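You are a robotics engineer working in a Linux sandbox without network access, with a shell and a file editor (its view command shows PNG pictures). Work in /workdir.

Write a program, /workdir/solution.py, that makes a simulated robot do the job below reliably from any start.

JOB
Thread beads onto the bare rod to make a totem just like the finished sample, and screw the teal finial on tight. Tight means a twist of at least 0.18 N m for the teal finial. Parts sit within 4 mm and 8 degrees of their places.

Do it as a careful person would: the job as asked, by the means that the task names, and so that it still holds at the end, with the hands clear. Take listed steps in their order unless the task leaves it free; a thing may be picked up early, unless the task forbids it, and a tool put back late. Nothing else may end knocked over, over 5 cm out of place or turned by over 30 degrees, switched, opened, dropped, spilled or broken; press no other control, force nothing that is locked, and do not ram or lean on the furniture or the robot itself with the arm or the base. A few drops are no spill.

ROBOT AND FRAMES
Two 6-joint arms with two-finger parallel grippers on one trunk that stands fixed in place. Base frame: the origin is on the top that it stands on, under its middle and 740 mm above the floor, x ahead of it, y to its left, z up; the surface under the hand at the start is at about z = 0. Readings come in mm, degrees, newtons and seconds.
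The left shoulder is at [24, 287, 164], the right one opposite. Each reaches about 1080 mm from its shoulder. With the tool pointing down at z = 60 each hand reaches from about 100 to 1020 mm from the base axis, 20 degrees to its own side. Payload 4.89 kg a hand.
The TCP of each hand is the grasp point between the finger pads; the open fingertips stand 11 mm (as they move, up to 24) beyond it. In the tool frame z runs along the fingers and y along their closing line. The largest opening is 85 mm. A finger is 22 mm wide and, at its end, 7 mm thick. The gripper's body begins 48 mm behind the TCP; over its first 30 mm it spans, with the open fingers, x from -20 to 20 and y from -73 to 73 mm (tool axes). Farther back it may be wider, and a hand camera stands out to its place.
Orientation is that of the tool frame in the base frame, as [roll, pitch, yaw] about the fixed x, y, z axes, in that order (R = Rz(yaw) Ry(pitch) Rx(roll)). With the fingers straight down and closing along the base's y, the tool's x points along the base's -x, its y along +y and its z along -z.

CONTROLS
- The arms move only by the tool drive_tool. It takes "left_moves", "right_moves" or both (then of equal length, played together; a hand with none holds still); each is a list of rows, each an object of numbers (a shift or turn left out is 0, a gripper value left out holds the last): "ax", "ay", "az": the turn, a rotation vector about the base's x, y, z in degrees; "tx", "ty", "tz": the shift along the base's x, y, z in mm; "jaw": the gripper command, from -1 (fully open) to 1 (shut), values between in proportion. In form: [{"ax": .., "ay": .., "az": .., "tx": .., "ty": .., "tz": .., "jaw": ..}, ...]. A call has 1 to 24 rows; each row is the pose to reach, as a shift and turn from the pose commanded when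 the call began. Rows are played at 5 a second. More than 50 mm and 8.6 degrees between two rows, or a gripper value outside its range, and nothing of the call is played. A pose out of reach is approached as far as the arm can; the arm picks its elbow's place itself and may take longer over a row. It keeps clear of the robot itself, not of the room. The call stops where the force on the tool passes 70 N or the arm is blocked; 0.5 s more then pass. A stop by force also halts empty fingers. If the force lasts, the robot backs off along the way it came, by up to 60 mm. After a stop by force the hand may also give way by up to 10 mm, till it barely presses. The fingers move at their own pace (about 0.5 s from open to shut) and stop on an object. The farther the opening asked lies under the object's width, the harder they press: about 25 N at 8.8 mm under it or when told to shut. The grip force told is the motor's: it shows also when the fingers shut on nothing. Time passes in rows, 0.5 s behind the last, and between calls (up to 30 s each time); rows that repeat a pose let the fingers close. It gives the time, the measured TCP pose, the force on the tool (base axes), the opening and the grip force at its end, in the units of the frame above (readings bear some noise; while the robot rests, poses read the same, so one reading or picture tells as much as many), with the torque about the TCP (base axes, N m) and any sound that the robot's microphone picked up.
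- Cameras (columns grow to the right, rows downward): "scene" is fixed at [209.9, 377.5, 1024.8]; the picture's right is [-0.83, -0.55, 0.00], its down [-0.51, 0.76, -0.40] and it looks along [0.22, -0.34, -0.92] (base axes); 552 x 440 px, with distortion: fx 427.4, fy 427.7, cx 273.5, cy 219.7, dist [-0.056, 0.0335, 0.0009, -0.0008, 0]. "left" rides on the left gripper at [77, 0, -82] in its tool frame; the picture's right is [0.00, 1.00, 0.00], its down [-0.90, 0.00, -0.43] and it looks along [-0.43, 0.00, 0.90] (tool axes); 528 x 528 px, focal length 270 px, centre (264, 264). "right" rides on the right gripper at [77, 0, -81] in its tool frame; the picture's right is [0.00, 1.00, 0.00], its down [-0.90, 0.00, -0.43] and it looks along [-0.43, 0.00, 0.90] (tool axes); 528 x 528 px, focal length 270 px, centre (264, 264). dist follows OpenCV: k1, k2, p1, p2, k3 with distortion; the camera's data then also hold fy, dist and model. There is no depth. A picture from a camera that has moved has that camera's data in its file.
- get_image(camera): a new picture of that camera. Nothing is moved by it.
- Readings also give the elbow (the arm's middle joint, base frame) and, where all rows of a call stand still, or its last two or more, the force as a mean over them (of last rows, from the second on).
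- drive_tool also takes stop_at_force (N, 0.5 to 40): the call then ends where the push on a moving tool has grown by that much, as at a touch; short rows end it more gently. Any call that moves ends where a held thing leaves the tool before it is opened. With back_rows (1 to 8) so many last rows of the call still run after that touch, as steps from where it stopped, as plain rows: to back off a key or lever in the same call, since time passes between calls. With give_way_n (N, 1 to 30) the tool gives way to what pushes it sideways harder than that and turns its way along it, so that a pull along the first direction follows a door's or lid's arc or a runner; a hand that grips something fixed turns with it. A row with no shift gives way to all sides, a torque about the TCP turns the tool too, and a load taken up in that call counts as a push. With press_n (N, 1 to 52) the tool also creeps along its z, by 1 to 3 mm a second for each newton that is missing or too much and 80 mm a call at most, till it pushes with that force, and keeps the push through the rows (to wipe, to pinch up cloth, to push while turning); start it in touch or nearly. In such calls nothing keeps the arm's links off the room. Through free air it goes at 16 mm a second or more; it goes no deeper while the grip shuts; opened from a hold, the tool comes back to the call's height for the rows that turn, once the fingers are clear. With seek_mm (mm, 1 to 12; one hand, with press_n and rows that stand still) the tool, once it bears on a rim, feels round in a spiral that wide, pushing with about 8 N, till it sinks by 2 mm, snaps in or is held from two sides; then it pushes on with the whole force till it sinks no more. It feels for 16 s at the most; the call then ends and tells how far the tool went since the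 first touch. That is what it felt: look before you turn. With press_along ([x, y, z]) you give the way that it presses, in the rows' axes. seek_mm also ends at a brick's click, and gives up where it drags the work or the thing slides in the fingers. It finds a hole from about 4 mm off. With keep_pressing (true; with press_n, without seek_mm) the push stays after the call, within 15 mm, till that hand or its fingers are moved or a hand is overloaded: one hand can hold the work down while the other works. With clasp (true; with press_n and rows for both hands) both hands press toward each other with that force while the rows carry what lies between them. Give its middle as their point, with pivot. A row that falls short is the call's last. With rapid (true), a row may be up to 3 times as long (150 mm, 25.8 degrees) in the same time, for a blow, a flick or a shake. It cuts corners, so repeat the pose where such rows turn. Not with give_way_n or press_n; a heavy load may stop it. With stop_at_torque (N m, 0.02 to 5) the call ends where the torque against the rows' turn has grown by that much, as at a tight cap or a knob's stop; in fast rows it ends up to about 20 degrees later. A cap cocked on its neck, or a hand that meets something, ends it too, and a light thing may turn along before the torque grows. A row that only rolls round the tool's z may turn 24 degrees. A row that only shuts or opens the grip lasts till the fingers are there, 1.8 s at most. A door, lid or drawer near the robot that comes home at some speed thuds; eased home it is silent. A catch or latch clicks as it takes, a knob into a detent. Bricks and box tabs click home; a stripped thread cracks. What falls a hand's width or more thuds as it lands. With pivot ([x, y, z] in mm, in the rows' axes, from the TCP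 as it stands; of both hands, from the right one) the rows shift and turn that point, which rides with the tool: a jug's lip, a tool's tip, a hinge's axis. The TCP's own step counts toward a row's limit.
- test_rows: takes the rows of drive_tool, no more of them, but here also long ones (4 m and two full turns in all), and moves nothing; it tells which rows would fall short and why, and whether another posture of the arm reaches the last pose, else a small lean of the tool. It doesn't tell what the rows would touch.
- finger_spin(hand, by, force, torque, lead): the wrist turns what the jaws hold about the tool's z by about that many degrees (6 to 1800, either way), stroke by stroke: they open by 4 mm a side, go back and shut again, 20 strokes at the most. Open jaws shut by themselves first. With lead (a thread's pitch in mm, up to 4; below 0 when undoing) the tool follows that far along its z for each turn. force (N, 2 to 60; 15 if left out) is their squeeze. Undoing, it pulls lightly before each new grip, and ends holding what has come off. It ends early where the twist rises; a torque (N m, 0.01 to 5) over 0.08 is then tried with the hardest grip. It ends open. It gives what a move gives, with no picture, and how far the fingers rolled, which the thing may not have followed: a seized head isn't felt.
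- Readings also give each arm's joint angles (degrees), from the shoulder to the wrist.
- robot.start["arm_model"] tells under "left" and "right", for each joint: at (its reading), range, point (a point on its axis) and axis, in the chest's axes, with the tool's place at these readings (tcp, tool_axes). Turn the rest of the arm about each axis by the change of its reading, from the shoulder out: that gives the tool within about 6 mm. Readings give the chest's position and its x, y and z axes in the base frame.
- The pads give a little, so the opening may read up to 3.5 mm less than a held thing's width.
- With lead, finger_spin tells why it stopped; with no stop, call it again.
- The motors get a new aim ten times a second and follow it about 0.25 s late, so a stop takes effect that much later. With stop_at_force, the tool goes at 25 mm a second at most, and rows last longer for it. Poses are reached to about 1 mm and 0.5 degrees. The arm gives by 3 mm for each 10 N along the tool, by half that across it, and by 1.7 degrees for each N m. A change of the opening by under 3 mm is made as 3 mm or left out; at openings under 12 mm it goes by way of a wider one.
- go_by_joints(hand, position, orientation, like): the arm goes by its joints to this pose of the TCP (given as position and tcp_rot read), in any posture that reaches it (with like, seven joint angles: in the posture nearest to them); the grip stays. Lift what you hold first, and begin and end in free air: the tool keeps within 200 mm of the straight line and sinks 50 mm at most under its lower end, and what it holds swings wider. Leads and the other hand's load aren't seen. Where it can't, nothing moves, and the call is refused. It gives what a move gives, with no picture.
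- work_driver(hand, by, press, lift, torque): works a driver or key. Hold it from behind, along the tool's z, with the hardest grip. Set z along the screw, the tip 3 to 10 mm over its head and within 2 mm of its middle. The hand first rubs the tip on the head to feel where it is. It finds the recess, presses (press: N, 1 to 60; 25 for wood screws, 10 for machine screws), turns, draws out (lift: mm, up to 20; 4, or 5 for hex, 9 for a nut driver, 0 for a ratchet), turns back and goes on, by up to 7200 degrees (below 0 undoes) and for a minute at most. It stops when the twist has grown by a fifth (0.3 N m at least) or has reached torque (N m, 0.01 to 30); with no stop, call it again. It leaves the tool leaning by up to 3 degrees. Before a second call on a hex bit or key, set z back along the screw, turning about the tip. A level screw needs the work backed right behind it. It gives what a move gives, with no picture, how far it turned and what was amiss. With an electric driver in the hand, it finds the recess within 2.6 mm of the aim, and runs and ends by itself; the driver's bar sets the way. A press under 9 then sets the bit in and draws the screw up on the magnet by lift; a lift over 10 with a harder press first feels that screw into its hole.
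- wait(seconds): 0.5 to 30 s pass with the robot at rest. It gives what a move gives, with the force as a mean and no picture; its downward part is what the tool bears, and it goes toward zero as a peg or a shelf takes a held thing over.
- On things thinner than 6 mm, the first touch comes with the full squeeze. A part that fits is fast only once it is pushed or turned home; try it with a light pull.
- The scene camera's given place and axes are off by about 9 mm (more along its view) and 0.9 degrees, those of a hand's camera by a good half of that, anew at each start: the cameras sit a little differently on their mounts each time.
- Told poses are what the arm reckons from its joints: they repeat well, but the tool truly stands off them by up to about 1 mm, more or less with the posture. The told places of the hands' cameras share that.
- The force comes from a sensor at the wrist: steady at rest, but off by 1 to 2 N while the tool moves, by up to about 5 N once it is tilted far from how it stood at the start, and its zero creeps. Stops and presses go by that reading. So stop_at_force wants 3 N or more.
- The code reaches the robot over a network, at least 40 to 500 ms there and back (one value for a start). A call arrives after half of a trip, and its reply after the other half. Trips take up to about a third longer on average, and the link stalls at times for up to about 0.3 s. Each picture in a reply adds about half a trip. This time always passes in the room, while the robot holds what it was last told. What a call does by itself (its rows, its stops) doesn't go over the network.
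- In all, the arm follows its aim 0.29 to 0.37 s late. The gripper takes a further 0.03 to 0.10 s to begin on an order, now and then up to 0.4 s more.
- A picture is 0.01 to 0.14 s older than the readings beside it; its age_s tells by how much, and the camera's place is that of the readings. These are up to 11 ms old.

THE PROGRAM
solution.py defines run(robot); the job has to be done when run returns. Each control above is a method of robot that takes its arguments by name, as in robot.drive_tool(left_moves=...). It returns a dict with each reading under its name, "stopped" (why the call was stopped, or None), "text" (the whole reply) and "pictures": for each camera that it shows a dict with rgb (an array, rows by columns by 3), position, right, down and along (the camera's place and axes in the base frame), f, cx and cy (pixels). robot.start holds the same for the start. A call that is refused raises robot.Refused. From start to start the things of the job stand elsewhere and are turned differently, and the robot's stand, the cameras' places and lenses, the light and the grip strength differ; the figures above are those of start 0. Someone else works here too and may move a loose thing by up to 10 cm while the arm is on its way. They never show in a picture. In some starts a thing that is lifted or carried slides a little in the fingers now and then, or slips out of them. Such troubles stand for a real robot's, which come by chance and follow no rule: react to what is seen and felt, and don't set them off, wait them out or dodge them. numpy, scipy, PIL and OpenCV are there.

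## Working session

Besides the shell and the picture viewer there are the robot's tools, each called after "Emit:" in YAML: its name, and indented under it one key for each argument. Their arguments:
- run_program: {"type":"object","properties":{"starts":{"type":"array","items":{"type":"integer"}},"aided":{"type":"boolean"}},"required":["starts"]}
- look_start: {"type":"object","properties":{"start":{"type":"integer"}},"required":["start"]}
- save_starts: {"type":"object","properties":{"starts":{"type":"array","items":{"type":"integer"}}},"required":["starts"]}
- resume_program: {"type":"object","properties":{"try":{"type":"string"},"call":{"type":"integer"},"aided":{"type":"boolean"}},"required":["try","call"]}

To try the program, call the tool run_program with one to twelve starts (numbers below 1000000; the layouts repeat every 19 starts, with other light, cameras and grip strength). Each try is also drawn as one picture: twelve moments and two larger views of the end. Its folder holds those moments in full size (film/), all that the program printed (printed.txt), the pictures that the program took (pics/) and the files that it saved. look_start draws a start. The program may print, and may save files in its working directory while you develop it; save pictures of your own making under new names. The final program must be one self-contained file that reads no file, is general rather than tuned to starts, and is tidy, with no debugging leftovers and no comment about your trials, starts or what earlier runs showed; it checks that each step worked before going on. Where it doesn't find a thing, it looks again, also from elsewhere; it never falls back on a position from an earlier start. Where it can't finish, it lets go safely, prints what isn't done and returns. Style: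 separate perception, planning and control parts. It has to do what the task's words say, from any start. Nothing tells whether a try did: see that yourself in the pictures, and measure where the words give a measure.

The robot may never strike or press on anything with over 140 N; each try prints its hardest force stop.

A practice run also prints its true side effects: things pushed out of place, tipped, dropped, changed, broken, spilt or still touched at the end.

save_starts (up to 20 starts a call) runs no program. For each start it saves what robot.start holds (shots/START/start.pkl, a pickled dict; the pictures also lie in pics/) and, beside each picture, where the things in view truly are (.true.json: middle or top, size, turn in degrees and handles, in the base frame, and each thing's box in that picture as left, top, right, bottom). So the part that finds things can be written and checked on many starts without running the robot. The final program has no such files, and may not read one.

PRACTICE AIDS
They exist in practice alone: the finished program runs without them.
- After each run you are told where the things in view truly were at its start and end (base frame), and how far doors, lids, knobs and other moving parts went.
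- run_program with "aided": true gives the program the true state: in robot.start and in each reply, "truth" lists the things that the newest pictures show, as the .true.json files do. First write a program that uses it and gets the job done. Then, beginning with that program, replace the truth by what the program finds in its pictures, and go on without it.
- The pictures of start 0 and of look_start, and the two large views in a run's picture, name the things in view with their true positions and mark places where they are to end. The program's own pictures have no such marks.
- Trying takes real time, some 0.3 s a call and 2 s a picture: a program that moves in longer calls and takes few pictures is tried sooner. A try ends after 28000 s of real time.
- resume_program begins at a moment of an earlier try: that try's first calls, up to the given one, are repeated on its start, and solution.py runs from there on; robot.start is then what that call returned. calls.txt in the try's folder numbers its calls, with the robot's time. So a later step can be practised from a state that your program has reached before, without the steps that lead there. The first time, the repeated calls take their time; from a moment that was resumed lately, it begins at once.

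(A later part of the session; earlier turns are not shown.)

```bash
cd /workdir && cat src/b_perception.py
```

```text
# =====================================================================================
# Perception: from pictures to the places of things
# =====================================================================================

TABLE_COLOUR = np.array([138.0, 122.0, 93.0])
PAINTS = {"red": (160, 56, 36), "orange": (214, 118, 52), "yellow": (226, 186, 72), "green": (84, 130, 82),
          "teal": (46, 116, 112), "blue": (70, 100, 154), "white": (238, 234, 222), "black": (66, 61, 55)}
BACKDROPS = {"table": (138, 118, 82), "worn": (150, 142, 120), "board": (126, 110, 88), "shade": (88, 76, 56),
             "foot": (96, 68, 52), "cloth": (140, 80, 50)}
TABLE_CORNERS = (60, -660), (760, 700)
MAP_STEP = 2.0
BLOCK_HEIGHT = 35.0


def sample(image, pixels, how=cv2.INTER_LINEAR):
    """An image's values at an array of pixel positions; zero outside the image."""
    where = np.clip(pixels, -9, 9999).astype(np.float32).reshape(len(pixels), -1, 2)
    return cv2.remap(image, where, None, how).reshape(pixels.shape[:-1] + image.shape[2:])


def tone(rgb, lightness):
    """Colours as two log ratios, which shading leaves alone, and a weighted log brightness."""
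    r, g, b = np.moveaxis(np.log(np.asarray(rgb, dtype=np.float32) + 10), -1, 0)
    return np.stack([r - g, (r + g) / 2 - b, lightness * (r + g + b) / 3], axis=-1)


def level_grid(low, high, step, level):
    """A grid of points at one height, with x along its rows and y along its columns."""
    x, y = np.meshgrid(np.arange(low[0], high[0], step), np.arange(low[1], high[1], step), indexing="ij")
    return np.stack([x, y, np.full(x.shape, level)], axis=-1).astype(float)


def round_kernel(radius):
    return cv2.getStructuringElement(cv2.MORPH_ELLIPSE, (2 * radius + 1,) * 2)


# ---- cameras

@dataclass(eq=False)
class Calibration:
    """A hand camera's shift and turn on its mount, in its own frame, and its colour gains."""
    mount: np.ndarray
    gains: np.ndarray


class View:
    """One picture of a hand camera, with the camera's place and what the hand itself hides."""

    def __init__(self, picture, tool, opening):
        self.raw = np.ascontiguousarray(picture["rgb"])
        self.focal = picture["f"]
        self.middle = np.array([picture["cx"], picture["cy"]]) - 0.5
        axes = np.array([picture["right"], picture["down"], picture["along"]]).T
        self.told = Pose(np.array(picture["position"], dtype=float), Rotation.from_matrix(axes).as_matrix())
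        self.eye, self.frame = self.told.place, self.told.frame
        self.tool, self.opening = tool, opening
        self.rgb = self.lab = None
        self.free = self.uncovered()

    def remount(self, mount):
        self.eye = self.told.place + self.told.frame @ mount[:3]
        self.frame = self.told.frame @ turn(mount[3:])

    def correct(self, calibration):
        self.remount(calibration.mount)
        self.free = self.uncovered()
        self.rgb = (self.raw * calibration.gains).astype(np.float32)
        self.lab = cv2.cvtColor(np.minimum(cv2.GaussianBlur(self.rgb, (0, 0), 0.6) / 255, 1), cv2.COLOR_RGB2Lab)
        return self

    def uncovered(self):
        """For each pixel, how far it lies from the fingers, the palm and the picture's border."""
        mask = np.pad(np.ones(np.subtract(self.raw.shape[:2], 2), np.uint8), 1)
        outline = hand_outline(self.opening)[0]
        outline = outline[(outline[:, 2] > -75) & (outline[:, 0] > -25)]
        for group in (outline[:, 1] >= self.opening / 2, outline[:, 1] <= -self.opening / 2, outline[:, 2] < -45):
            pixels = self.project(self.tool.place + outline[group] @ self.tool.frame.T)
            cv2.fillConvexPoly(mask, cv2.convexHull(pixels.astype(np.int32)), 0)
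        return cv2.distanceTransform(mask, cv2.DIST_L2, 3)

    def project(self, points):
        local = (points - self.eye) @ self.frame
        return local[..., :2] / np.maximum(local[..., 2:], 1e-3) * self.focal + self.middle

    def rays(self, pixels):
        flat = (pixels - self.middle) / self.focal
        return unit(np.concatenate([flat, np.ones_like(flat[..., :1])], axis=-1) @ self.frame.T)

    def scale(self, point):
        """Pixels per mm at a point."""
        return self.focal / max((point - self.eye) @ self.frame[:, 2], 1e-3)

    def shows(self, points, margin=4):
        return sample(self.free, self.project(points)) > margin

    def colours(self, points):
        return sample(self.rgb, self.project(points))


def calibrate(views):
    """Sets up a camera from several views of the table: its grain gives the mount, its colour the gains."""
    ground = level_grid((40, -560), (640, 560), 1.0, BOARD_SIZE[2])
    sift, features, wood = cv2.SIFT_create(nfeatures=2000, contrastThreshold=0.01), [], []
    for view in views:
        flat, shown = sample(view.raw, view.project(ground), cv2.INTER_CUBIC), view.shows(ground, 10)
        keys, descriptors = sift.detectAndCompute(cv2.cvtColor(flat, cv2.COLOR_RGB2GRAY), shown.astype(np.uint8))
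        wood.append(flat[shown][::23])
        if len(keys) > 10:
            features.append((view, ground[0, 0] + [(key.pt[1], key.pt[0], 0) for key in keys], descriptors))
    matches = []
    for (one, spots, descriptors), (other, other_spots, other_descriptors) in itertools.combinations(features, 2):
        near = (cdist(spots, other_spots) < 45).astype(np.uint8)
        pairs = cv2.BFMatcher().knnMatch(descriptors, other_descriptors, 2, mask=near)
        good = [pair[0] for pair in pairs if len(pair) == 2 and pair[0].distance < 0.7 * pair[1].distance]
        if len(good) > 5:
            matches.append((one, one.project(spots[[match.queryIdx for match in good]]),
                            other, other.project(other_spots[[match.trainIdx for match in good]])))
    if sum(len(match[1]) for match in matches) < 100:
        raise Trouble("too little of the table was seen to set up a hand camera")

    def misses(mount):
        for view in views:
            view.remount(mount)
        return np.concatenate([unit(np.cross(one.rays(a), other.rays(b))) @ (one.eye - other.eye)
                               for one, a, other, b in matches])

    mount = np.zeros(6)
    for tolerance in (3.0, 1.0, 0.5):
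        mount = least_squares(misses, mount, loss="cauchy", f_scale=tolerance).x
    gains = TABLE_COLOUR / np.median(np.concatenate(wood), axis=0)
    return Calibration(mount, gains / gains.mean())


# ---- the table from above

class TopView:
    """The table at one height as the median of many views, so that what is tall or passing drops out."""

    def __init__(self, views, level):
        self.points = level_grid(*TABLE_CORNERS, MAP_STEP, level)
        layers = np.array([np.where(view.shows(self.points, 10)[..., None], view.colours(self.points), np.nan)
                           for view in views])
        for _ in range(2):
            ratios = (self.median(layers[:, ::4, ::4]) + 4) / (layers[:, ::4, ::4] + 4)
            layers *= np.nanmedian(ratios, axis=(1, 2), keepdims=True)
        rgb = self.median(layers)
        rgb = rgb * TABLE_COLOUR / np.nanmedian(rgb, axis=(0, 1))
        self.rgb = np.where(np.isnan(rgb), TABLE_COLOUR, rgb).astype(np.float32)

    @staticmethod
    def median(layers):
        count = np.sum(~np.isnan(layers), axis=0, keepdims=True)
        ordered = np.sort(layers, axis=0)
        middles = np.maximum((count - 1) // 2, 0), count // 2
        return np.mean([np.take_along_axis(ordered, middle, 0)[0] for middle in middles], axis=0)

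    def labels(self):
        """For each cell, the name of the nearest paint or backdrop colour."""
        palette = {**PAINTS, **BACKDROPS}
        tones = tone(cv2.GaussianBlur(self.rgb, (0, 0), 0.7), 0.6)
        nearest = cdist(tones.reshape(-1, 3), tone(list(palette.values()), 0.6)).argmin(axis=1)
        return np.array(list(palette))[nearest].reshape(tones.shape[:2])

    def near(self, place, radius):
        return np.linalg.norm(self.points[..., :2] - place[:2], axis=-1) < radius

    def best_match(self, image, template, allowed=True):
        """The score and the place at which a template fits an image of the cells best."""
        response = np.where(allowed, cv2.filter2D(image, -1, template.astype(np.float32)), -np.inf)
        cell = np.unravel_index(np.argmax(response), response.shape)
        return response[cell], self.points[cell][:2]


def step_template(outside, width):
    """Weights that compare a band inside an outline with a band outside it."""
    weights = -np.sign(outside) * (np.abs(outside) < width)
    return np.where(weights > 0, 1 / np.sum(weights > 0), weights / np.sum(weights < 0))


def find_board(views):
    """The board is a little greyer and darker than the table round it."""
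    top = TopView(views, BOARD_SIZE[2])
    tones = tone(top.rgb, 0.25) - tone(TABLE_COLOUR, 0.25)
    dull = np.interp(-tones[..., 1] - tones[..., 2], (-0.08, 0.04, 0.13, 0.2), (0, 1, 1, 0.5)).astype(np.float32)
    whole = np.all(np.abs(top.points - top.points.mean(axis=(0, 1)))[..., :2]
                   < np.ptp(TABLE_CORNERS, axis=0) / 2 - BOARD_SIZE[:2] / 2 - 40, axis=-1)
    cells = level_grid((-300, -440), (301, 441), MAP_STEP, 0)
    found = []
    for yaw in np.arange(-20, 20.1, 0.5):
        outside = Board(np.zeros(2), yaw).beyond_edges(cells).max(axis=-1)
        found.append((*top.best_match(dull, step_template(outside, 12.0), whole), yaw))
    score, centre, yaw = max(found, key=lambda match: match[0])
    if DEBUG: print('board score',round(score,2))
    if score < 0.15:
        raise Trouble("the bead board was not found")
    return Board(centre, yaw)


def find_foot(views, level, allowed):
    """A dark brown foot that stands at the given level, among the places that a test allows."""
    top = TopView(views, level + FOOT.outline[2][1])
    redness = (tone(top.rgb, 1.0) - tone(TABLE_COLOUR, 1.0)) @ [1.0, -0.3, -0.12]
    brown = np.interp(redness, (0.06, 0.15, 0.29, 0.38), (0, 1, 1, 0)).astype(np.float32)
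    outside = np.linalg.norm(level_grid((-80, -80), (81, 81), MAP_STEP, 0), axis=-1) - FOOT.radius
    score, place = top.best_match(brown, step_template(outside, 12.0), allowed(top.points))
    if DEBUG: print('foot score',round(score,2))
    if score < 0.35:
        raise Trouble("a totem's foot was not found")
    foot = standing("brown", FOOT, place, level)
    for reach in (5.0, 3.0):
        foot, _ = fit_upright(foot, Sightings.joined([traced_edges(view, foot, reach) for view in views]))
    return foot


def find_heaps(top, labels):
    """Large things like the heap of cloth, as a mask of cells."""
    cloth = np.isin(labels, ("cloth", "foot", "red", "orange")).astype(np.uint8)
    cloth = cv2.morphologyEx(cloth, cv2.MORPH_CLOSE, round_kernel(2))
    count, pieces, stats, _ = cv2.connectedComponentsWithStats(cloth)
    large = [i for i in range(1, count) if stats[i, cv2.CC_STAT_AREA] * MAP_STEP ** 2 > 5000]
    return binary_fill_holes(np.isin(pieces, large))


def find_patches(top, labels):
    """Patches of paint about as large as a part, as (colour, centre)."""
    patches = []
    for colour in PAINTS:
        mask = binary_fill_holes(cv2.morphologyEx((labels == colour).astype(np.uint8), cv2.MORPH_CLOSE, round_kernel(1)))
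        depth = cv2.distanceTransform(mask.astype(np.uint8), cv2.DIST_L2, 5) * MAP_STEP
        while depth.max() > 6.5:
            cell = np.unravel_index(np.argmax(depth), depth.shape)
            own = mask & top.near(top.points[cell], depth[cell] + 6)
            if depth[cell] < 36:
                patches.append((colour, top.points[own].mean(axis=0)))
            depth[top.near(top.points[cell], 1.3 * depth[cell] + 9)] = 0
    return patches


# ---- fitting shapes to what the cameras see

@dataclass
class Sightings:
    """Planes through camera centres that graze a part's outline or run through the mouth of its hole."""
    normals: np.ndarray
    offsets: np.ndarray
    weights: np.ndarray
    hole_seen_from: np.ndarray

    @classmethod
    def through(cls, eye, normals, weights, hole_seen_from=(0.0, 0.0, 0.0)):
        return cls(normals, normals @ eye, weights * np.ones(len(normals)), np.tile(hole_seen_from, (len(normals), 1)))

    @classmethod
    def joined(cls, several):
        return cls(*(np.concatenate(arrays) for arrays in zip(*(vars(one).values() for one in several))))

    def centre_offsets(self, shape, axes):
        """For k axes, how far along each plane's normal the part's centre would have to lie."""
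        along = axes @ self.normals.T
        across = np.sqrt(np.maximum(1 - along ** 2, 0))
        outline = np.max([r * across + (h - shape.height / 2) * along for r, h in shape.outline], axis=0)
        mouth = np.sign(axes @ self.hole_seen_from.T) * (shape.height / 2 - 1.0) * along
        return self.offsets - np.where(self.hole_seen_from.any(axis=1), mouth, outline)

    def solve(self, shape, axes, tolerance, prior, stiffness):
        """For k axes: the best centres, held to a prior centre by a stiffness matrix, and their misfits."""
        wanted = self.centre_offsets(shape, axes) - self.normals @ prior
        products = (self.normals[:, :, None] * self.normals[:, None]).reshape(-1, 9)
        misses = np.zeros_like(wanted)
        for scale in tolerance * np.array([1, 4, 2, 1, 1, 1]):
            weights = self.weights / (1 + (misses / scale) ** 2)
            system = (weights @ products).reshape(-1, 3, 3) + stiffness
            shifts = np.linalg.solve(system, ((weights * wanted) @ self.normals)[..., None])[..., 0]
            misses = shifts @ self.normals.T - wanted
        return prior + shifts, np.log1p((misses / tolerance) ** 2) @ self.weights / max(self.weights.sum(), 1e-6)


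def spread_axes(around, widest, step):
    """Directions within an angle of a given one, about a step apart."""
    first, second = cross_axes(around)
    rings = [(tilt, np.arange(0, 360, 360 / max(round(360 * np.sin(np.radians(tilt)) / step), 1)))
             for tilt in np.arange(0, widest + 1e-3, step)]
    return np.concatenate([turn(tilt * (heading(angles)[:, :2] @ [first, second])) @ around for tilt, angles in rings])


def fit_upright(part, sightings, tolerance=0.6):
    """Slides a standing part over its support until it agrees with the sightings; gives it and its misfit."""
    centres, misfits = sightings.solve(part.shape, part.axis[None], tolerance, part.centre, np.diag([1e-3, 1e-3, 1e6]))
    return replace(part, centre=centres[0]), misfits[0]


def fit_freely(part, sightings, widest=180, tolerance=1.2):
    """Finds the centre and axis of a part that agree best with the sightings; gives it and its misfit."""
    for step in (12.0, 3.0, 1.0):
        axes = spread_axes(part.axis, widest, step)
        centres, misfits = sightings.solve(part.shape, axes, tolerance, part.centre, 1e-3 * np.eye(3))
        best, widest = np.argmin(misfits), step
        part = replace(part, centre=centres[best], axis=axes[best])
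    return part, misfits[best]


def patch_sightings(view, colour, centre):
    """The outline of a patch of paint in one view, and the dark mouth of a hole within it."""
    sight = unit(centre - view.eye)
    across = np.array(cross_axes(sight))
    directions, radii = heading(np.arange(0, 360, 10.0))[:, :2] @ across, np.arange(0.25, 40, 0.5)
    points = centre + directions[:, None] * radii[:, None]
    if not view.shows(points[:, 56]).all():
        return []
    lightness = 1.0 if colour in ("white", "black") else 0.1
    tones = tone(view.colours(points), lightness)
    inside, outside = np.median(tones[:, 12:24], axis=(0, 1)), np.median(tones[:, 68:], axis=(0, 1))
    contrast, expected = inside - outside, tone(PAINTS[colour], lightness) - tone(TABLE_COLOUR, lightness)
    if contrast @ expected < 0.3 * expected @ expected or angle_between(contrast, expected) > 45:
        return []
    share = np.clip((tones - outside) @ contrast / (contrast @ contrast), 0, 0.9) - 0.45
    share[:, :14] = 0.1
    edge = median_filter(radii[np.argmax(np.cumsum(share, axis=1), axis=1)] + 0.25, 3, mode="wrap")
    reach = np.max(edge * (directions @ directions.T), axis=1)
    normals = unit(directions - sight * reach[:, None] / np.linalg.norm(centre - view.eye))
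    found = [Sightings.through(view.eye, normals, 1.0)]
    cells = level_grid((-24, -24), (24.1, 24.1), 0.5, 0)[..., :2] @ across
    light = tone(view.colours(centre + cells), 1.0)[..., 2]
    hollow = cv2.GaussianBlur(light, (0, 0), 9) - cv2.GaussianBlur(light, (0, 0), 4)
    depth = np.min(reach - cells @ directions.T, axis=-1)
    cell = np.unravel_index(np.argmax(np.where(depth > 3, hollow, -1)), hollow.shape)
    if hollow[cell] > 0.13 and depth[cell] > 4:
        ray = unit(centre + cells[cell] - view.eye)
        found.append(Sightings.through(view.eye, np.array(cross_axes(ray)), 4.0, -ray))
    return found


def silhouette(view, part, count=60):
    """Evenly spaced pixels on a part's outline, with their outward normals."""
    hull = cv2.convexHull(view.project(part.surface(72)).astype(np.float32))[:, 0].astype(float)
    sides = np.roll(hull, -1, axis=0) - hull
    lengths = np.linalg.norm(sides, axis=1)
    ends = np.cumsum(lengths)
    marks = (np.arange(count) + 0.5) / count * ends[-1]
    side = np.searchsorted(ends, marks)
    along = unit(sides[side])
    return hull[side] + along * (marks - ends[side] + lengths[side])[:, None], along[:, ::-1] * [1, -1]


def edge_strengths(view, pixels, normals, steps):
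    """How sharply the colour changes across an outline, at the given steps along its normals."""
    lines = pixels[:, None] + normals[:, None] * steps[:, None]
    change = sample(view.lab, lines + 0.7 * normals[:, None]) - sample(view.lab, lines - 0.7 * normals[:, None])
    return np.linalg.norm(change * [0.6, 1, 1], axis=-1) * (sample(view.free, lines) > 3)


def traced_edges(view, part, reach):
    """The sharpest edges within some mm of where a part's outline should be."""
    pixels, normals = silhouette(view, part)
    reach = min(max(reach * view.scale(part.centre), 1.5), 20)
    steps = np.linspace(-reach, reach, 41)
    strengths = edge_strengths(view, pixels, normals, steps)
    best = np.argmax(strengths * (1 - 0.3 * (steps / reach) ** 2), axis=1)
    strength = strengths[np.arange(len(best)), best]
    crest = np.maximum(strengths - 0.6 * strength[:, None], 0) * (np.abs(steps - steps[best, None]) < 1.6)
    pixels = pixels + normals * (crest @ steps / (crest.sum(axis=1) + 1e-9))[:, None]
    planes = unit(np.cross(view.rays(pixels + normals[:, ::-1] * [-1, 1]), view.rays(pixels)))
    weights = np.clip(strength / 8 - 0.25, 0, 1) * (best > 0) * (best < len(steps) - 1)
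    return Sightings.through(view.eye, planes, weights)
```

```bash
cd /workdir && cat src/c_plan.py
```

```text
# =====================================================================================
# Planning: kinematics, clearance, grasps and routes
# =====================================================================================

GRIP_SLACK = 13.0
HOVER = 60.0
ABOVE_ROD = 7.0
BACK_OFF = 65.0
TALLEST = 365.0
UPRIGHT_LEANS = (0, 12, 25, 39, 44, 48, -20, -40, -52, -57, -61)
THREADING_LEAN = 39.0


def tool_frames(axis, forward, lean):
    """Tool frames that come down on an axis, leaning toward forward with the camera underneath."""
    angle = np.radians(np.asarray(lean, dtype=float))[..., None]
    z = -axis * np.cos(angle) + forward * np.sin(angle)
    x = -forward * np.cos(angle) - axis * np.sin(angle)
    return np.stack([x, np.cross(z, x), z], axis=-1)


def segment_distance(points, start, end):
    """Distances from n sets of points to n line segments."""
    along = (end - start)[:, None]
    offset = points - start[:, None]
    share = np.clip(np.sum(offset * along, axis=-1) / np.sum(along * along, axis=-1), 0, 1)
    return np.linalg.norm(offset - share[..., None] * along, axis=-1)


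def cylinder_distance(points, cylinders):
    """The signed distance from points to the nearest of the cylinders (start, end, radius)."""
    flat = points.reshape(-1, 3).astype(np.float32)
    nearest = np.full(len(flat), 1e3, dtype=np.float32)
    for start, end, radius in cylinders:
        near = np.flatnonzero(flat[:, 2] < max(start[2], end[2]) + radius + 110)
        offset = flat[near] - np.float32((start + end) / 2)
        along = offset @ np.float32(unit(end - start))
        side = np.sqrt(np.maximum(np.einsum("ij,ij->i", offset, offset) - along ** 2, 0)) - radius
        cap = np.abs(along) - np.float32(np.linalg.norm(end - start) / 2)
        distance = np.hypot(np.maximum(side, 0), np.maximum(cap, 0)) + np.minimum(np.maximum(side, cap), 0)
        nearest[near] = np.minimum(nearest[near], distance)
    return nearest.reshape(points.shape[:-1])


def cylinder_round(part, margin):
    return part.at_height(0), part.at_height(part.shape.height), part.shape.radius + margin


class NoRoute(Trouble):
    """No clear way to a pose was found."""


class Arm:
    """Closed-form kinematics of one six-joint arm in its elbow-up posture."""
    UPPER, FORE, WRIST, TOOL = 425.0, 392.0, 100.0, 242.0
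    UPPER_OFFSET, FORE_OFFSET, WRIST_OFFSET = 138.0, 7.0, 134.0
    MOVING = [0, 1, 3, 4, 5, 6]

    def __init__(self, model, chest):
        self.base = np.array(model["point"][0]) + chest
        self.mirror = np.sign(model["axis"][0][2])
        self.limits = np.array(model["range"])[self.MOVING] + [6.0, -6.0]
        self.limits[4] = 24.0, 156.0

    def skeleton(self, joints):
        """The arm's joint centres, its TCP and its tool frame, for n sets of joint angles."""
        q = np.radians(joints).T[..., None]
        out = heading(self.mirror * joints[:, 0])
        inward = self.mirror * np.cross(UP, out)

        def raised(angle):
            return out * np.sin(angle) + UP * np.cos(angle)

        shoulder = self.base + self.UPPER_OFFSET * inward
        upper_end = shoulder + self.UPPER * raised(q[1])
        elbow = upper_end - (self.UPPER_OFFSET - self.FORE_OFFSET) * inward
        fore_end = elbow + self.FORE * raised(q[1] + q[2])
        bend = fore_end + (self.WRIST_OFFSET - self.FORE_OFFSET) * inward
        link = raised(np.pi / 2 + q[1] + q[2] - q[3])
        wrist = bend + self.WRIST * link
        z = raised(np.pi + q[1] + q[2] - q[3]) * np.sin(q[4]) + inward * np.cos(q[4])
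        x = -link * np.cos(q[5]) - self.mirror * np.cross(z, link) * np.sin(q[5])
        return dict(shoulder=shoulder, upper_end=upper_end, elbow=elbow, fore_end=fore_end, bend=bend,
                    wrist=wrist, tcp=wrist + self.TOOL * z, frame=np.stack([x, np.cross(z, x), z], axis=-1))

    def pose(self, joints):
        bones = self.skeleton(joints[None])
        return Pose(bones["tcp"][0], bones["frame"][0])

    def solve(self, places, frames):
        """Joint angles for n poses, and which of them lie well within reach."""
        x, z = frames[..., 0], frames[..., 2]
        wrist = places - self.TOOL * z - self.base
        offset = self.WRIST_OFFSET / np.hypot(wrist[:, 0], wrist[:, 1])
        bearing = np.degrees(np.arctan2(wrist[:, 1], wrist[:, 0]) - self.mirror * np.arcsin(np.minimum(offset, 1)))
        out = heading(bearing)
        left = np.cross(UP, out)
        link = unit(np.cross(z, left) + 1e-9)
        reach = wrist - self.WRIST * link
        radial, rise = np.sum(reach * out, axis=1), reach[:, 2]
        bent = (radial ** 2 + rise ** 2 - self.UPPER ** 2 - self.FORE ** 2) / (2 * self.UPPER * self.FORE)
        elbow = np.arccos(np.clip(bent, -1, 1))
        lift = np.arctan2(radial, rise) - np.arctan2(self.FORE * np.sin(elbow), self.UPPER + self.FORE * np.cos(elbow))
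        pitch = np.pi / 2 + lift + elbow - np.arctan2(np.sum(link * out, axis=1), link[:, 2])
        swing = np.arccos(np.clip(self.mirror * np.sum(z * left, axis=1), -1, 1))
        roll = self.mirror * np.arctan2(np.sum(np.cross(x, link) * z, axis=1), -np.sum(link * x, axis=1))
        joints = np.column_stack([self.mirror * bearing, np.degrees([lift, elbow, pitch, swing, roll]).T])
        joints[:, 3] = (joints[:, 3] + 76) % 360 - 76
        inside = np.all((joints >= self.limits[:, 0]) & (joints <= self.limits[:, 1]), axis=1)
        return joints, inside & (offset < 0.75) & (bent < 0.94)

    def links(self, bones):
        """The links from the base to the wrist as (starts, ends, radius)."""
        base = np.broadcast_to(self.base, bones["tcp"].shape)
        inward = unit(bones["shoulder"] - base)
        return [(base * [1, 1, 0], base, 75.0),
                (base, bones["shoulder"] + 20 * inward, 64.0),
                (bones["shoulder"], bones["upper_end"], 56.0),
                (bones["upper_end"] + 20 * inward, bones["elbow"], 60.0),
                (bones["elbow"], bones["fore_end"], 42.0),
                (bones["fore_end"] - 28 * inward, bones["bend"], 43.0),
                (bones["bend"] - 28 * unit(bones["wrist"] - bones["bend"]), bones["wrist"], 43.0)]


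@dataclass(eq=False)
class Grasp:
    """Where a hand shuts on a part, and how the part then lies in the tool frame."""
    side: str
    pose: Pose
    held: Part
    opening: float
    merit: float


class Planner:
    """Chooses poses and routes that keep clear of the scene and of the robot itself."""
    MAST = [(np.array([-160.0, 0, 65]), np.array([72.0, 0, 65]), 54.0),
            (np.array([0.0, 0, 0]), np.array([0.0, 0, 60]), 54.0),
            (np.array([0.0, 0, 100]), np.array([-160.0, 0, 850]), 28.0)]
    LINK_MARGIN = 10.0
    SELF_MARGIN = 16.0
    TRAVEL_MARGIN = 14.0
    MOST_CHECKS = 1200

    def __init__(self, start, scene, joints):
        self.arms = {side: Arm(start["arm_model"][side], start["chest position"]) for side in SIDES}
        self.scene = scene
        self.joints = joints
        self.resting = joints
        self.random = np.random.default_rng(0)

    def rest_pose(self, side):
        outward = -self.arms[side].mirror
        return Pose(np.array([380.0, outward * 430, 470]), tool_frames(UP, heading(-outward * 15), 0))

    # ---- clearance

    def things(self, without=None):
        """What stands on the table, as cylinders."""
        scene = self.scene
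        if scene.foot is None or scene.sample is None:
            return [(np.array([530.0, y, 0]), np.array([530.0, y, TALLEST]), 290.0) for y in range(-400, 401, 200)]
        foot, sample = scene.foot, np.append(scene.sample, 0.0)
        cylinders = [(foot.at_height(0), foot.at_height(20), FOOT.radius + 2),
                     (foot.at_height(0), foot.at_height(27), 48.0),
                     (foot.at_height(0), foot.at_height(FOOT.height), 36.0),
                     (foot.at_height(0), scene.rod_tip, ROD_RADIUS),
                     (sample, sample + 70 * UP, 102.0),
                     (sample, sample + TALLEST * UP, 38.0)]
        cylinders += [cylinder_round(bead, 1.0) for bead in scene.threaded()]
        cylinders += [cylinder_round(part, 2.5) for part in scene.loose if part is not without]
        return cylinders + scene.clutter + self.MAST

    def other_arm(self, side):
        """The other arm in its resting place, as cylinders."""
        other = SIDES[1 - SIDES.index(side)]
        arm = self.arms[other]
        bones = arm.skeleton(self.resting[other][None])
        links = arm.links(bones) + [(bones["wrist"], bones["tcp"], 50.0)]
        cylinders = [(a[0] - r * unit(b[0] - a[0]), b[0] + r * unit(b[0] - a[0]), r + 20) for a, b, r in links]
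        z = bones["frame"][0, :, 2]
        return cylinders + [(bones["tcp"][0] - 130 * z, bones["tcp"][0] + 40 * z, 115.0)]

    def clearance(self, side, joints, opening, held=None, without=None):
        """Spare room to the ground and to everything else, for n sets of joint angles."""
        arm = self.arms[side]
        bones = arm.skeleton(joints)
        outline, keep = hand_outline(opening)
        if held is not None:
            surface = held.surface(8)
            outline, keep = np.concatenate([outline, surface]), np.append(keep, np.zeros(len(surface)))
        hand = bones["tcp"][:, None] + outline @ bones["frame"].transpose(0, 2, 1)
        links = arm.links(bones)
        own = [segment_distance(hand, a, b) - keep - r for a, b, r in links[:3] + links[4:5]]
        points, keeps = [hand], [keep]
        for (a, b, radius), count in zip(links[2:], (9, 4, 13, 6, 5)):
            points.append(a[:, None] + np.linspace(0, 1, count)[:, None] * (b - a)[:, None])
            keeps.append(np.full(count, radius + self.LINK_MARGIN))
        wrist = np.concatenate(points[-2:], axis=1)
        own += [segment_distance(wrist, a, b) - links[-1][2] - r for a, b, r in links[:3]]
        points, keep = np.concatenate(points, axis=1), np.concatenate(keeps)
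        room = cylinder_distance(points, self.things(without) + self.other_arm(side)) - keep
        if self.scene.sample is not None:
            room = np.minimum(room, self.scene.sample[0] + 75 - points[..., 0] - keep)
        ground = points[..., 2] if self.scene.board is None else self.scene.board.distance(points)
        own_room = np.concatenate(own, axis=1).min(axis=1) - self.SELF_MARGIN
        return (ground - keep).min(axis=1), np.minimum(room.min(axis=1), own_room)

    def sweep(self, side, places, frames, shifts, opening, without=None):
        """For n poses, each visited at the given shifts: its joints and its least room (or -inf)."""
        arm, count = self.arms[side], len(places)
        room, first = np.full(count, np.inf), None
        for shift in shifts:
            joints, reached = arm.solve(places + shift, frames)
            first = joints if first is None else first
            room[~reached | (np.abs(joints[:, 5] - first[:, 5]) > 90)] = -np.inf
            alive = np.flatnonzero(room >= 0)
            if len(alive):
                ground, things = self.clearance(side, joints[alive], opening, without=without)
                room[alive] = np.minimum(room[alive], np.where((ground >= 0) & (things >= 0), things, -np.inf))
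        return first, room

    def strain(self, side, joints):
        """A cost for long joint travel and for awkward postures."""
        travel = np.abs(joints - self.joints[side]) @ [1.0, 1.0, 0.5, 0.4, 0.6, 0.5]
        awkward = (np.maximum(np.abs(joints[:, 4] - 90) - 35, 0) + np.maximum(joints[:, 2] - 135, 0)
                   + np.maximum(60 - joints[:, 2], 0) + 0.3 * np.maximum(np.abs(joints[:, 5]) - 140, 0)
                   + 0.7 * np.maximum(joints[:, 0] - 35, 0))
        return travel / 110 + awkward / 6

    # ---- routes

    def leg(self, side, start, end, step):
        """Joint angles from start to end, spaced so that the hand moves about one step each time."""
        probe = self.arms[side].skeleton(np.linspace(start, end, 9))
        length = np.linalg.norm(np.diff(probe["tcp"], axis=0), axis=1).max() * 8
        angle = np.linalg.norm(turn_between(probe["frame"][:-1], probe["frame"][1:]), axis=1).max() * 8
        return np.linspace(start, end, int(np.ceil(max(length / step, angle / (step * 0.175), 1))) + 1)

    def route(self, side, goal, opening, held=None, without=None):
        """The corners, as joint angles, of a clear route from where the arm is to a pose."""
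        arm, start = self.arms[side], self.joints[side]
        end = arm.solve(goal.place[None], goal.frame[None])[0][0]

        def room(joints):
            return np.minimum(*self.clearance(side, joints, opening, held, without))

        def is_clear(a, b):
            steps = self.leg(side, nodes[a], nodes[b], 12.0)
            gained = np.arange(len(steps)) * 3.0 - 1
            needed = np.minimum(np.minimum(spare[a] + gained, spare[b] + gained[::-1]), self.TRAVEL_MARGIN)
            return all(np.all(room(steps[some]) >= needed[some]) for some in (np.s_[len(steps) // 8::5], np.s_[:]))

        nodes = np.concatenate([[start, end], self.stopovers(side, start), self.stopovers(side, end),
                                self.hubs(side, start, end)])
        spare = room(nodes)
        usable = np.flatnonzero((spare > self.TRAVEL_MARGIN) | (np.arange(len(nodes)) < 2))
        nodes, spare = nodes[usable], spare[usable]
        lengths = self.travel(side, nodes)
        queue, came_from = [(0.0, lengths[0, 1], 0, 1)], {0: None}
        queue += [(lengths[0, b] + 1.5 * lengths[b, 1], lengths[0, b], 0, b) for b in range(2, len(nodes))]
        heapq.heapify(queue)
        checks = 0
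        while queue and 1 not in came_from and checks < self.MOST_CHECKS:
            _, cost, a, b = heapq.heappop(queue)
            if b in came_from:
                continue
            checks += 1
            if is_clear(a, b):
                came_from[b] = a
                for c in set(range(len(nodes))) - set(came_from):
                    onward = cost + lengths[b, c]
                    heapq.heappush(queue, (0.0 if c == 1 else onward + 1.5 * lengths[c, 1], onward, b, c))
        if 1 not in came_from:
            raise NoRoute(f"no clear route for the {side} hand")
        corners = [1]
        while corners[-1] != 0:
            corners.append(came_from[corners[-1]])
        return nodes[corners[::-1]]

    def stopovers(self, side, joints):
        """Joint angles for poses above and behind a given one."""
        arm = self.arms[side]
        pose = arm.pose(joints)
        back = -pose.frame[:, 2] * [1, 1, 0]
        back = unit(back) if np.linalg.norm(back) > 0.2 else unit((arm.base - pose.place) * [1, 1, 0])
        rises = [rise for rise in (40, 110, 220, 330, 420) if pose.place[2] + rise < 520]
        shifts = [60 * back, 120 * back + 30 * UP] + [rise * UP + away * back for rise in rises for away in (0, 80)]
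        places = pose.place + np.array(shifts)
        found, reached = arm.solve(places, np.broadcast_to(pose.frame, (len(places), 3, 3)))
        return found[reached]

    def hubs(self, side, start, end):
        """Scattered postures with the hand high up and pointing roughly down."""
        low, high = np.minimum(start, end), np.maximum(start, end)
        joints = self.random.uniform([low[0] - 15, -40, 45, 0, min(low[4], 70), low[5] - 10],
                                     [high[0] + 15, 30, 125, 0, max(high[4], 110), high[5] + 10], (600, 6))
        joints[:, 3] = joints[:, 1] + joints[:, 2] + self.random.uniform(-45, 45, len(joints))
        limits = self.arms[side].limits
        joints = np.clip(joints, limits[:, 0], limits[:, 1])
        height = self.arms[side].skeleton(joints)["tcp"][:, 2]
        return joints[(height > 330) & (height < 560)][:120]

    def travel(self, side, joints):
        """For all pairs of postures, a measure of the way between them."""
        bones = self.arms[side].skeleton(joints)
        shift = np.linalg.norm(bones["tcp"][:, None] - bones["tcp"], axis=-1)
        return 60 + np.hypot(shift, np.linalg.norm((joints[:, None] - joints) * [4, 4, 3, 3, 4, 4], axis=-1))

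    # ---- places to look from

    def viewpoints(self, side, target, distance, slant, lens, unlike=(), held=None, opening=FULL_OPENING):
        """Poses, best first, whose camera sees a point at a slant from the vertical, over the fingers."""
        yaws, scales, slants = grid(np.arange(-180, 180, 15), (1.0, 1.3, 1.7), (slant, slant * 0.6)).T
        sight = tool_frames(UP, heading(yaws), slants)[..., 2]
        frames = tool_frames(UP, heading(yaws), slants - 15)
        eyes = target - sight * (distance * scales)[:, None]
        places = eyes - frames @ lens
        joints, reached = self.arms[side].solve(places, frames)
        room = np.minimum(*self.clearance(side, joints, opening, held))
        line = target + (eyes - target)[:, None] * np.linspace(0.2, 1, 30)[:, None]
        blockers = [c for c in self.things() if cylinder_distance(target[None], [c])[0] > 8]
        open_view = cylinder_distance(line, blockers).min(axis=1)
        cost = self.strain(side, joints) + 8 * (scales - 1) + 3 * (slants != slant) + np.maximum(22 - open_view, 0) / 3
        for direction in unlike:
            cost += np.maximum(55 - angle_between(sight, direction), 0) / 5
        order = [i for i in np.argsort(cost) if reached[i] and room[i] > self.TRAVEL_MARGIN + 6]
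        return [(cost[i], Pose(places[i], frames[i])) for i in order[:4]]

    # ---- grasps

    def grasps(self, part, leans, preferred):
        """Clear grasps of a loose part at the given leans from its axis, best first."""
        found = []
        for sign in (1, -1) if part.shape.reversible else (1,):
            facing = replace(part, axis=sign * part.axis)
            first, second = cross_axes(facing.axis)
            around, lean = grid(np.arange(0, 360, 10), leans).T
            forward = heading(around)[:, :1] * first + heading(around)[:, 1:2] * second
            frames = tool_frames(facing.axis, forward, lean)
            usable = (frames[:, 2, 2] < -0.42) & (np.abs(frames[:, 2, 1]) < (0.55 if part.tilt < 45 else 0.2))
            if usable.any():
                found += self.placed_grasps(part, facing, frames[usable], np.abs(lean[usable] - preferred) / 12)
        return sorted(found, key=lambda grasp: -grasp.merit)

    def placed_grasps(self, part, facing, frames, cost):
        """Sets the pads as far over the part as the ground and its underside allow."""
        width = 2 * part.shape.radius
        tip = fingertip(width)
        across, depth = grid(np.arange(-8, 8.1, 1), np.arange(2.5, 11, 0.5)).T
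        offsets = np.column_stack([across, np.zeros_like(across), tip - depth])
        corners = grid((-PAD_HALF_WIDTH, 0, PAD_HALF_WIDTH), np.outer((-1, 1), (width / 2, width / 2 + 7)).ravel(), (tip,))
        grip = facing.at_height(part.shape.grip_height)
        places = grip - offsets @ frames.transpose(0, 2, 1)
        tips = places[:, :, None] + (corners @ frames.transpose(0, 2, 1))[:, None]
        free = ((self.scene.board.distance(tips).min(axis=-1) > 1.3)
                & (((tips - facing.at_height(0)) @ facing.axis).min(axis=-1) > 1.2))
        cover = np.minimum(PAD_HALF_WIDTH - np.abs(across), depth)
        best = np.argmax(np.where(free, cover + 0.05 * (depth - np.abs(across)), -1), axis=1)
        rows = np.flatnonzero(free[np.arange(len(frames)), best])
        places, frames, cover, cost = places[rows, best[rows]], frames[rows], cover[best[rows]], cost[rows]
        found = []
        for side, slack in itertools.product(SIDES, (GRIP_SLACK, GRIP_SLACK / 2)):
            if len(rows) == 0 or (slack < GRIP_SLACK and sum(grasp.side == side for grasp in found) > 5):
                continue
            rises = np.outer((0, 12, 28, HOVER), UP)
            joints, room = self.sweep(side, places, frames, rises, width + slack, without=part)
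            merit = (np.minimum(room, 14) / 2.5 + np.minimum(cover, 7) - cost - self.strain(side, joints)
                     - 4 * (slack < GRIP_SLACK) - 6 * np.abs(frames[:, 2, 1]))
            for i in np.flatnonzero(room >= 0):
                pose = Pose(places[i], frames[i])
                found.append(Grasp(side, pose, facing.relative_to(pose), width + slack, merit[i]))
        return found

    # ---- places to bring a held part to

    def deliveries(self, side, held, centre, axis, rises, without=None):
        """Clear tool poses, best first, that set a held part down with the given centre and axis."""
        yaws = np.arange(-180.0, 180.0, 10.0)
        frames = turn(np.outer(yaws, UP)) @ shortest_turn(held.axis, axis)
        return self.clear_deliveries(side, held, centre, frames, rises, without)

    def clear_deliveries(self, side, held, centre, frames, rises, without):
        places = centre - frames @ held.centre
        width = 2 * held.shape.radius
        away = -frames[:, :, 2]
        _, room = self.sweep(side, places, frames, [BACK_OFF * away * share for share in (0, 0.3, 0.6, 1)],
                             width + GRIP_SLACK, without)
        alive = np.flatnonzero(room >= 0)
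        if len(alive) == 0:
            return []
        places, frames = places[alive], frames[alive]
        joints, room = self.sweep(side, places, frames, np.outer(rises[::-1], UP), width, without)
        low_joints = self.arms[side].solve(places, frames)[0]
        spare = self.clearance(side, self.arms[side].solve(places + 14 * UP, frames)[0], width, without=without)[1]
        merit = np.minimum(spare, 6) - (self.strain(side, joints) + self.strain(side, low_joints))
        return [Pose(places[i], frames[i]) for i in np.argsort(-merit) if room[i] >= 0]

    def seatings(self, side, held, without=None):
        """Tool poses with a held bead down on the stack, reached along the rod from over its tip."""
        seat = self.scene.stack_top
        travel = self.scene.rod_tip[2] + ABOVE_ROD + 15 - seat[2]
        rises = np.linspace(0, travel, int(travel // 22) + 2)
        return self.deliveries(side, held, seat + held.shape.height / 2 * UP, UP, rises, without)

    def free_spots(self, near, without):
        """Roomy places on the board, best first."""
        board = self.scene.board
        local = grid(np.arange(-120, 121, 20), np.arange(-330, 331, 20), (0,))
        spots = local @ turn(board.yaw * UP).T + np.append(board.centre, BOARD_SIZE[2])
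        room = cylinder_distance(spots + 5 * UP, self.things(without))
        tall = [np.linalg.norm(spots[:, :2] - place, axis=1) for place in (self.scene.foot.centre[:2], self.scene.sample)]
        cramped = [np.linalg.norm((spots - arm.base)[:, :2], axis=1) for arm in self.arms.values()]
        merit = (np.minimum(room, 90) + 0.3 * np.minimum(np.minimum(*tall), 220)
                 + 0.3 * np.minimum(np.minimum(*cramped), 380) - 0.08 * np.linalg.norm(spots - near, axis=1))
        chosen = []
        for i in np.argsort(-merit):
            if room[i] > 40 and all(np.linalg.norm(spots[i] - spot) > 70 for spot in chosen):
                chosen.append(spots[i])
        return chosen[:5]
```

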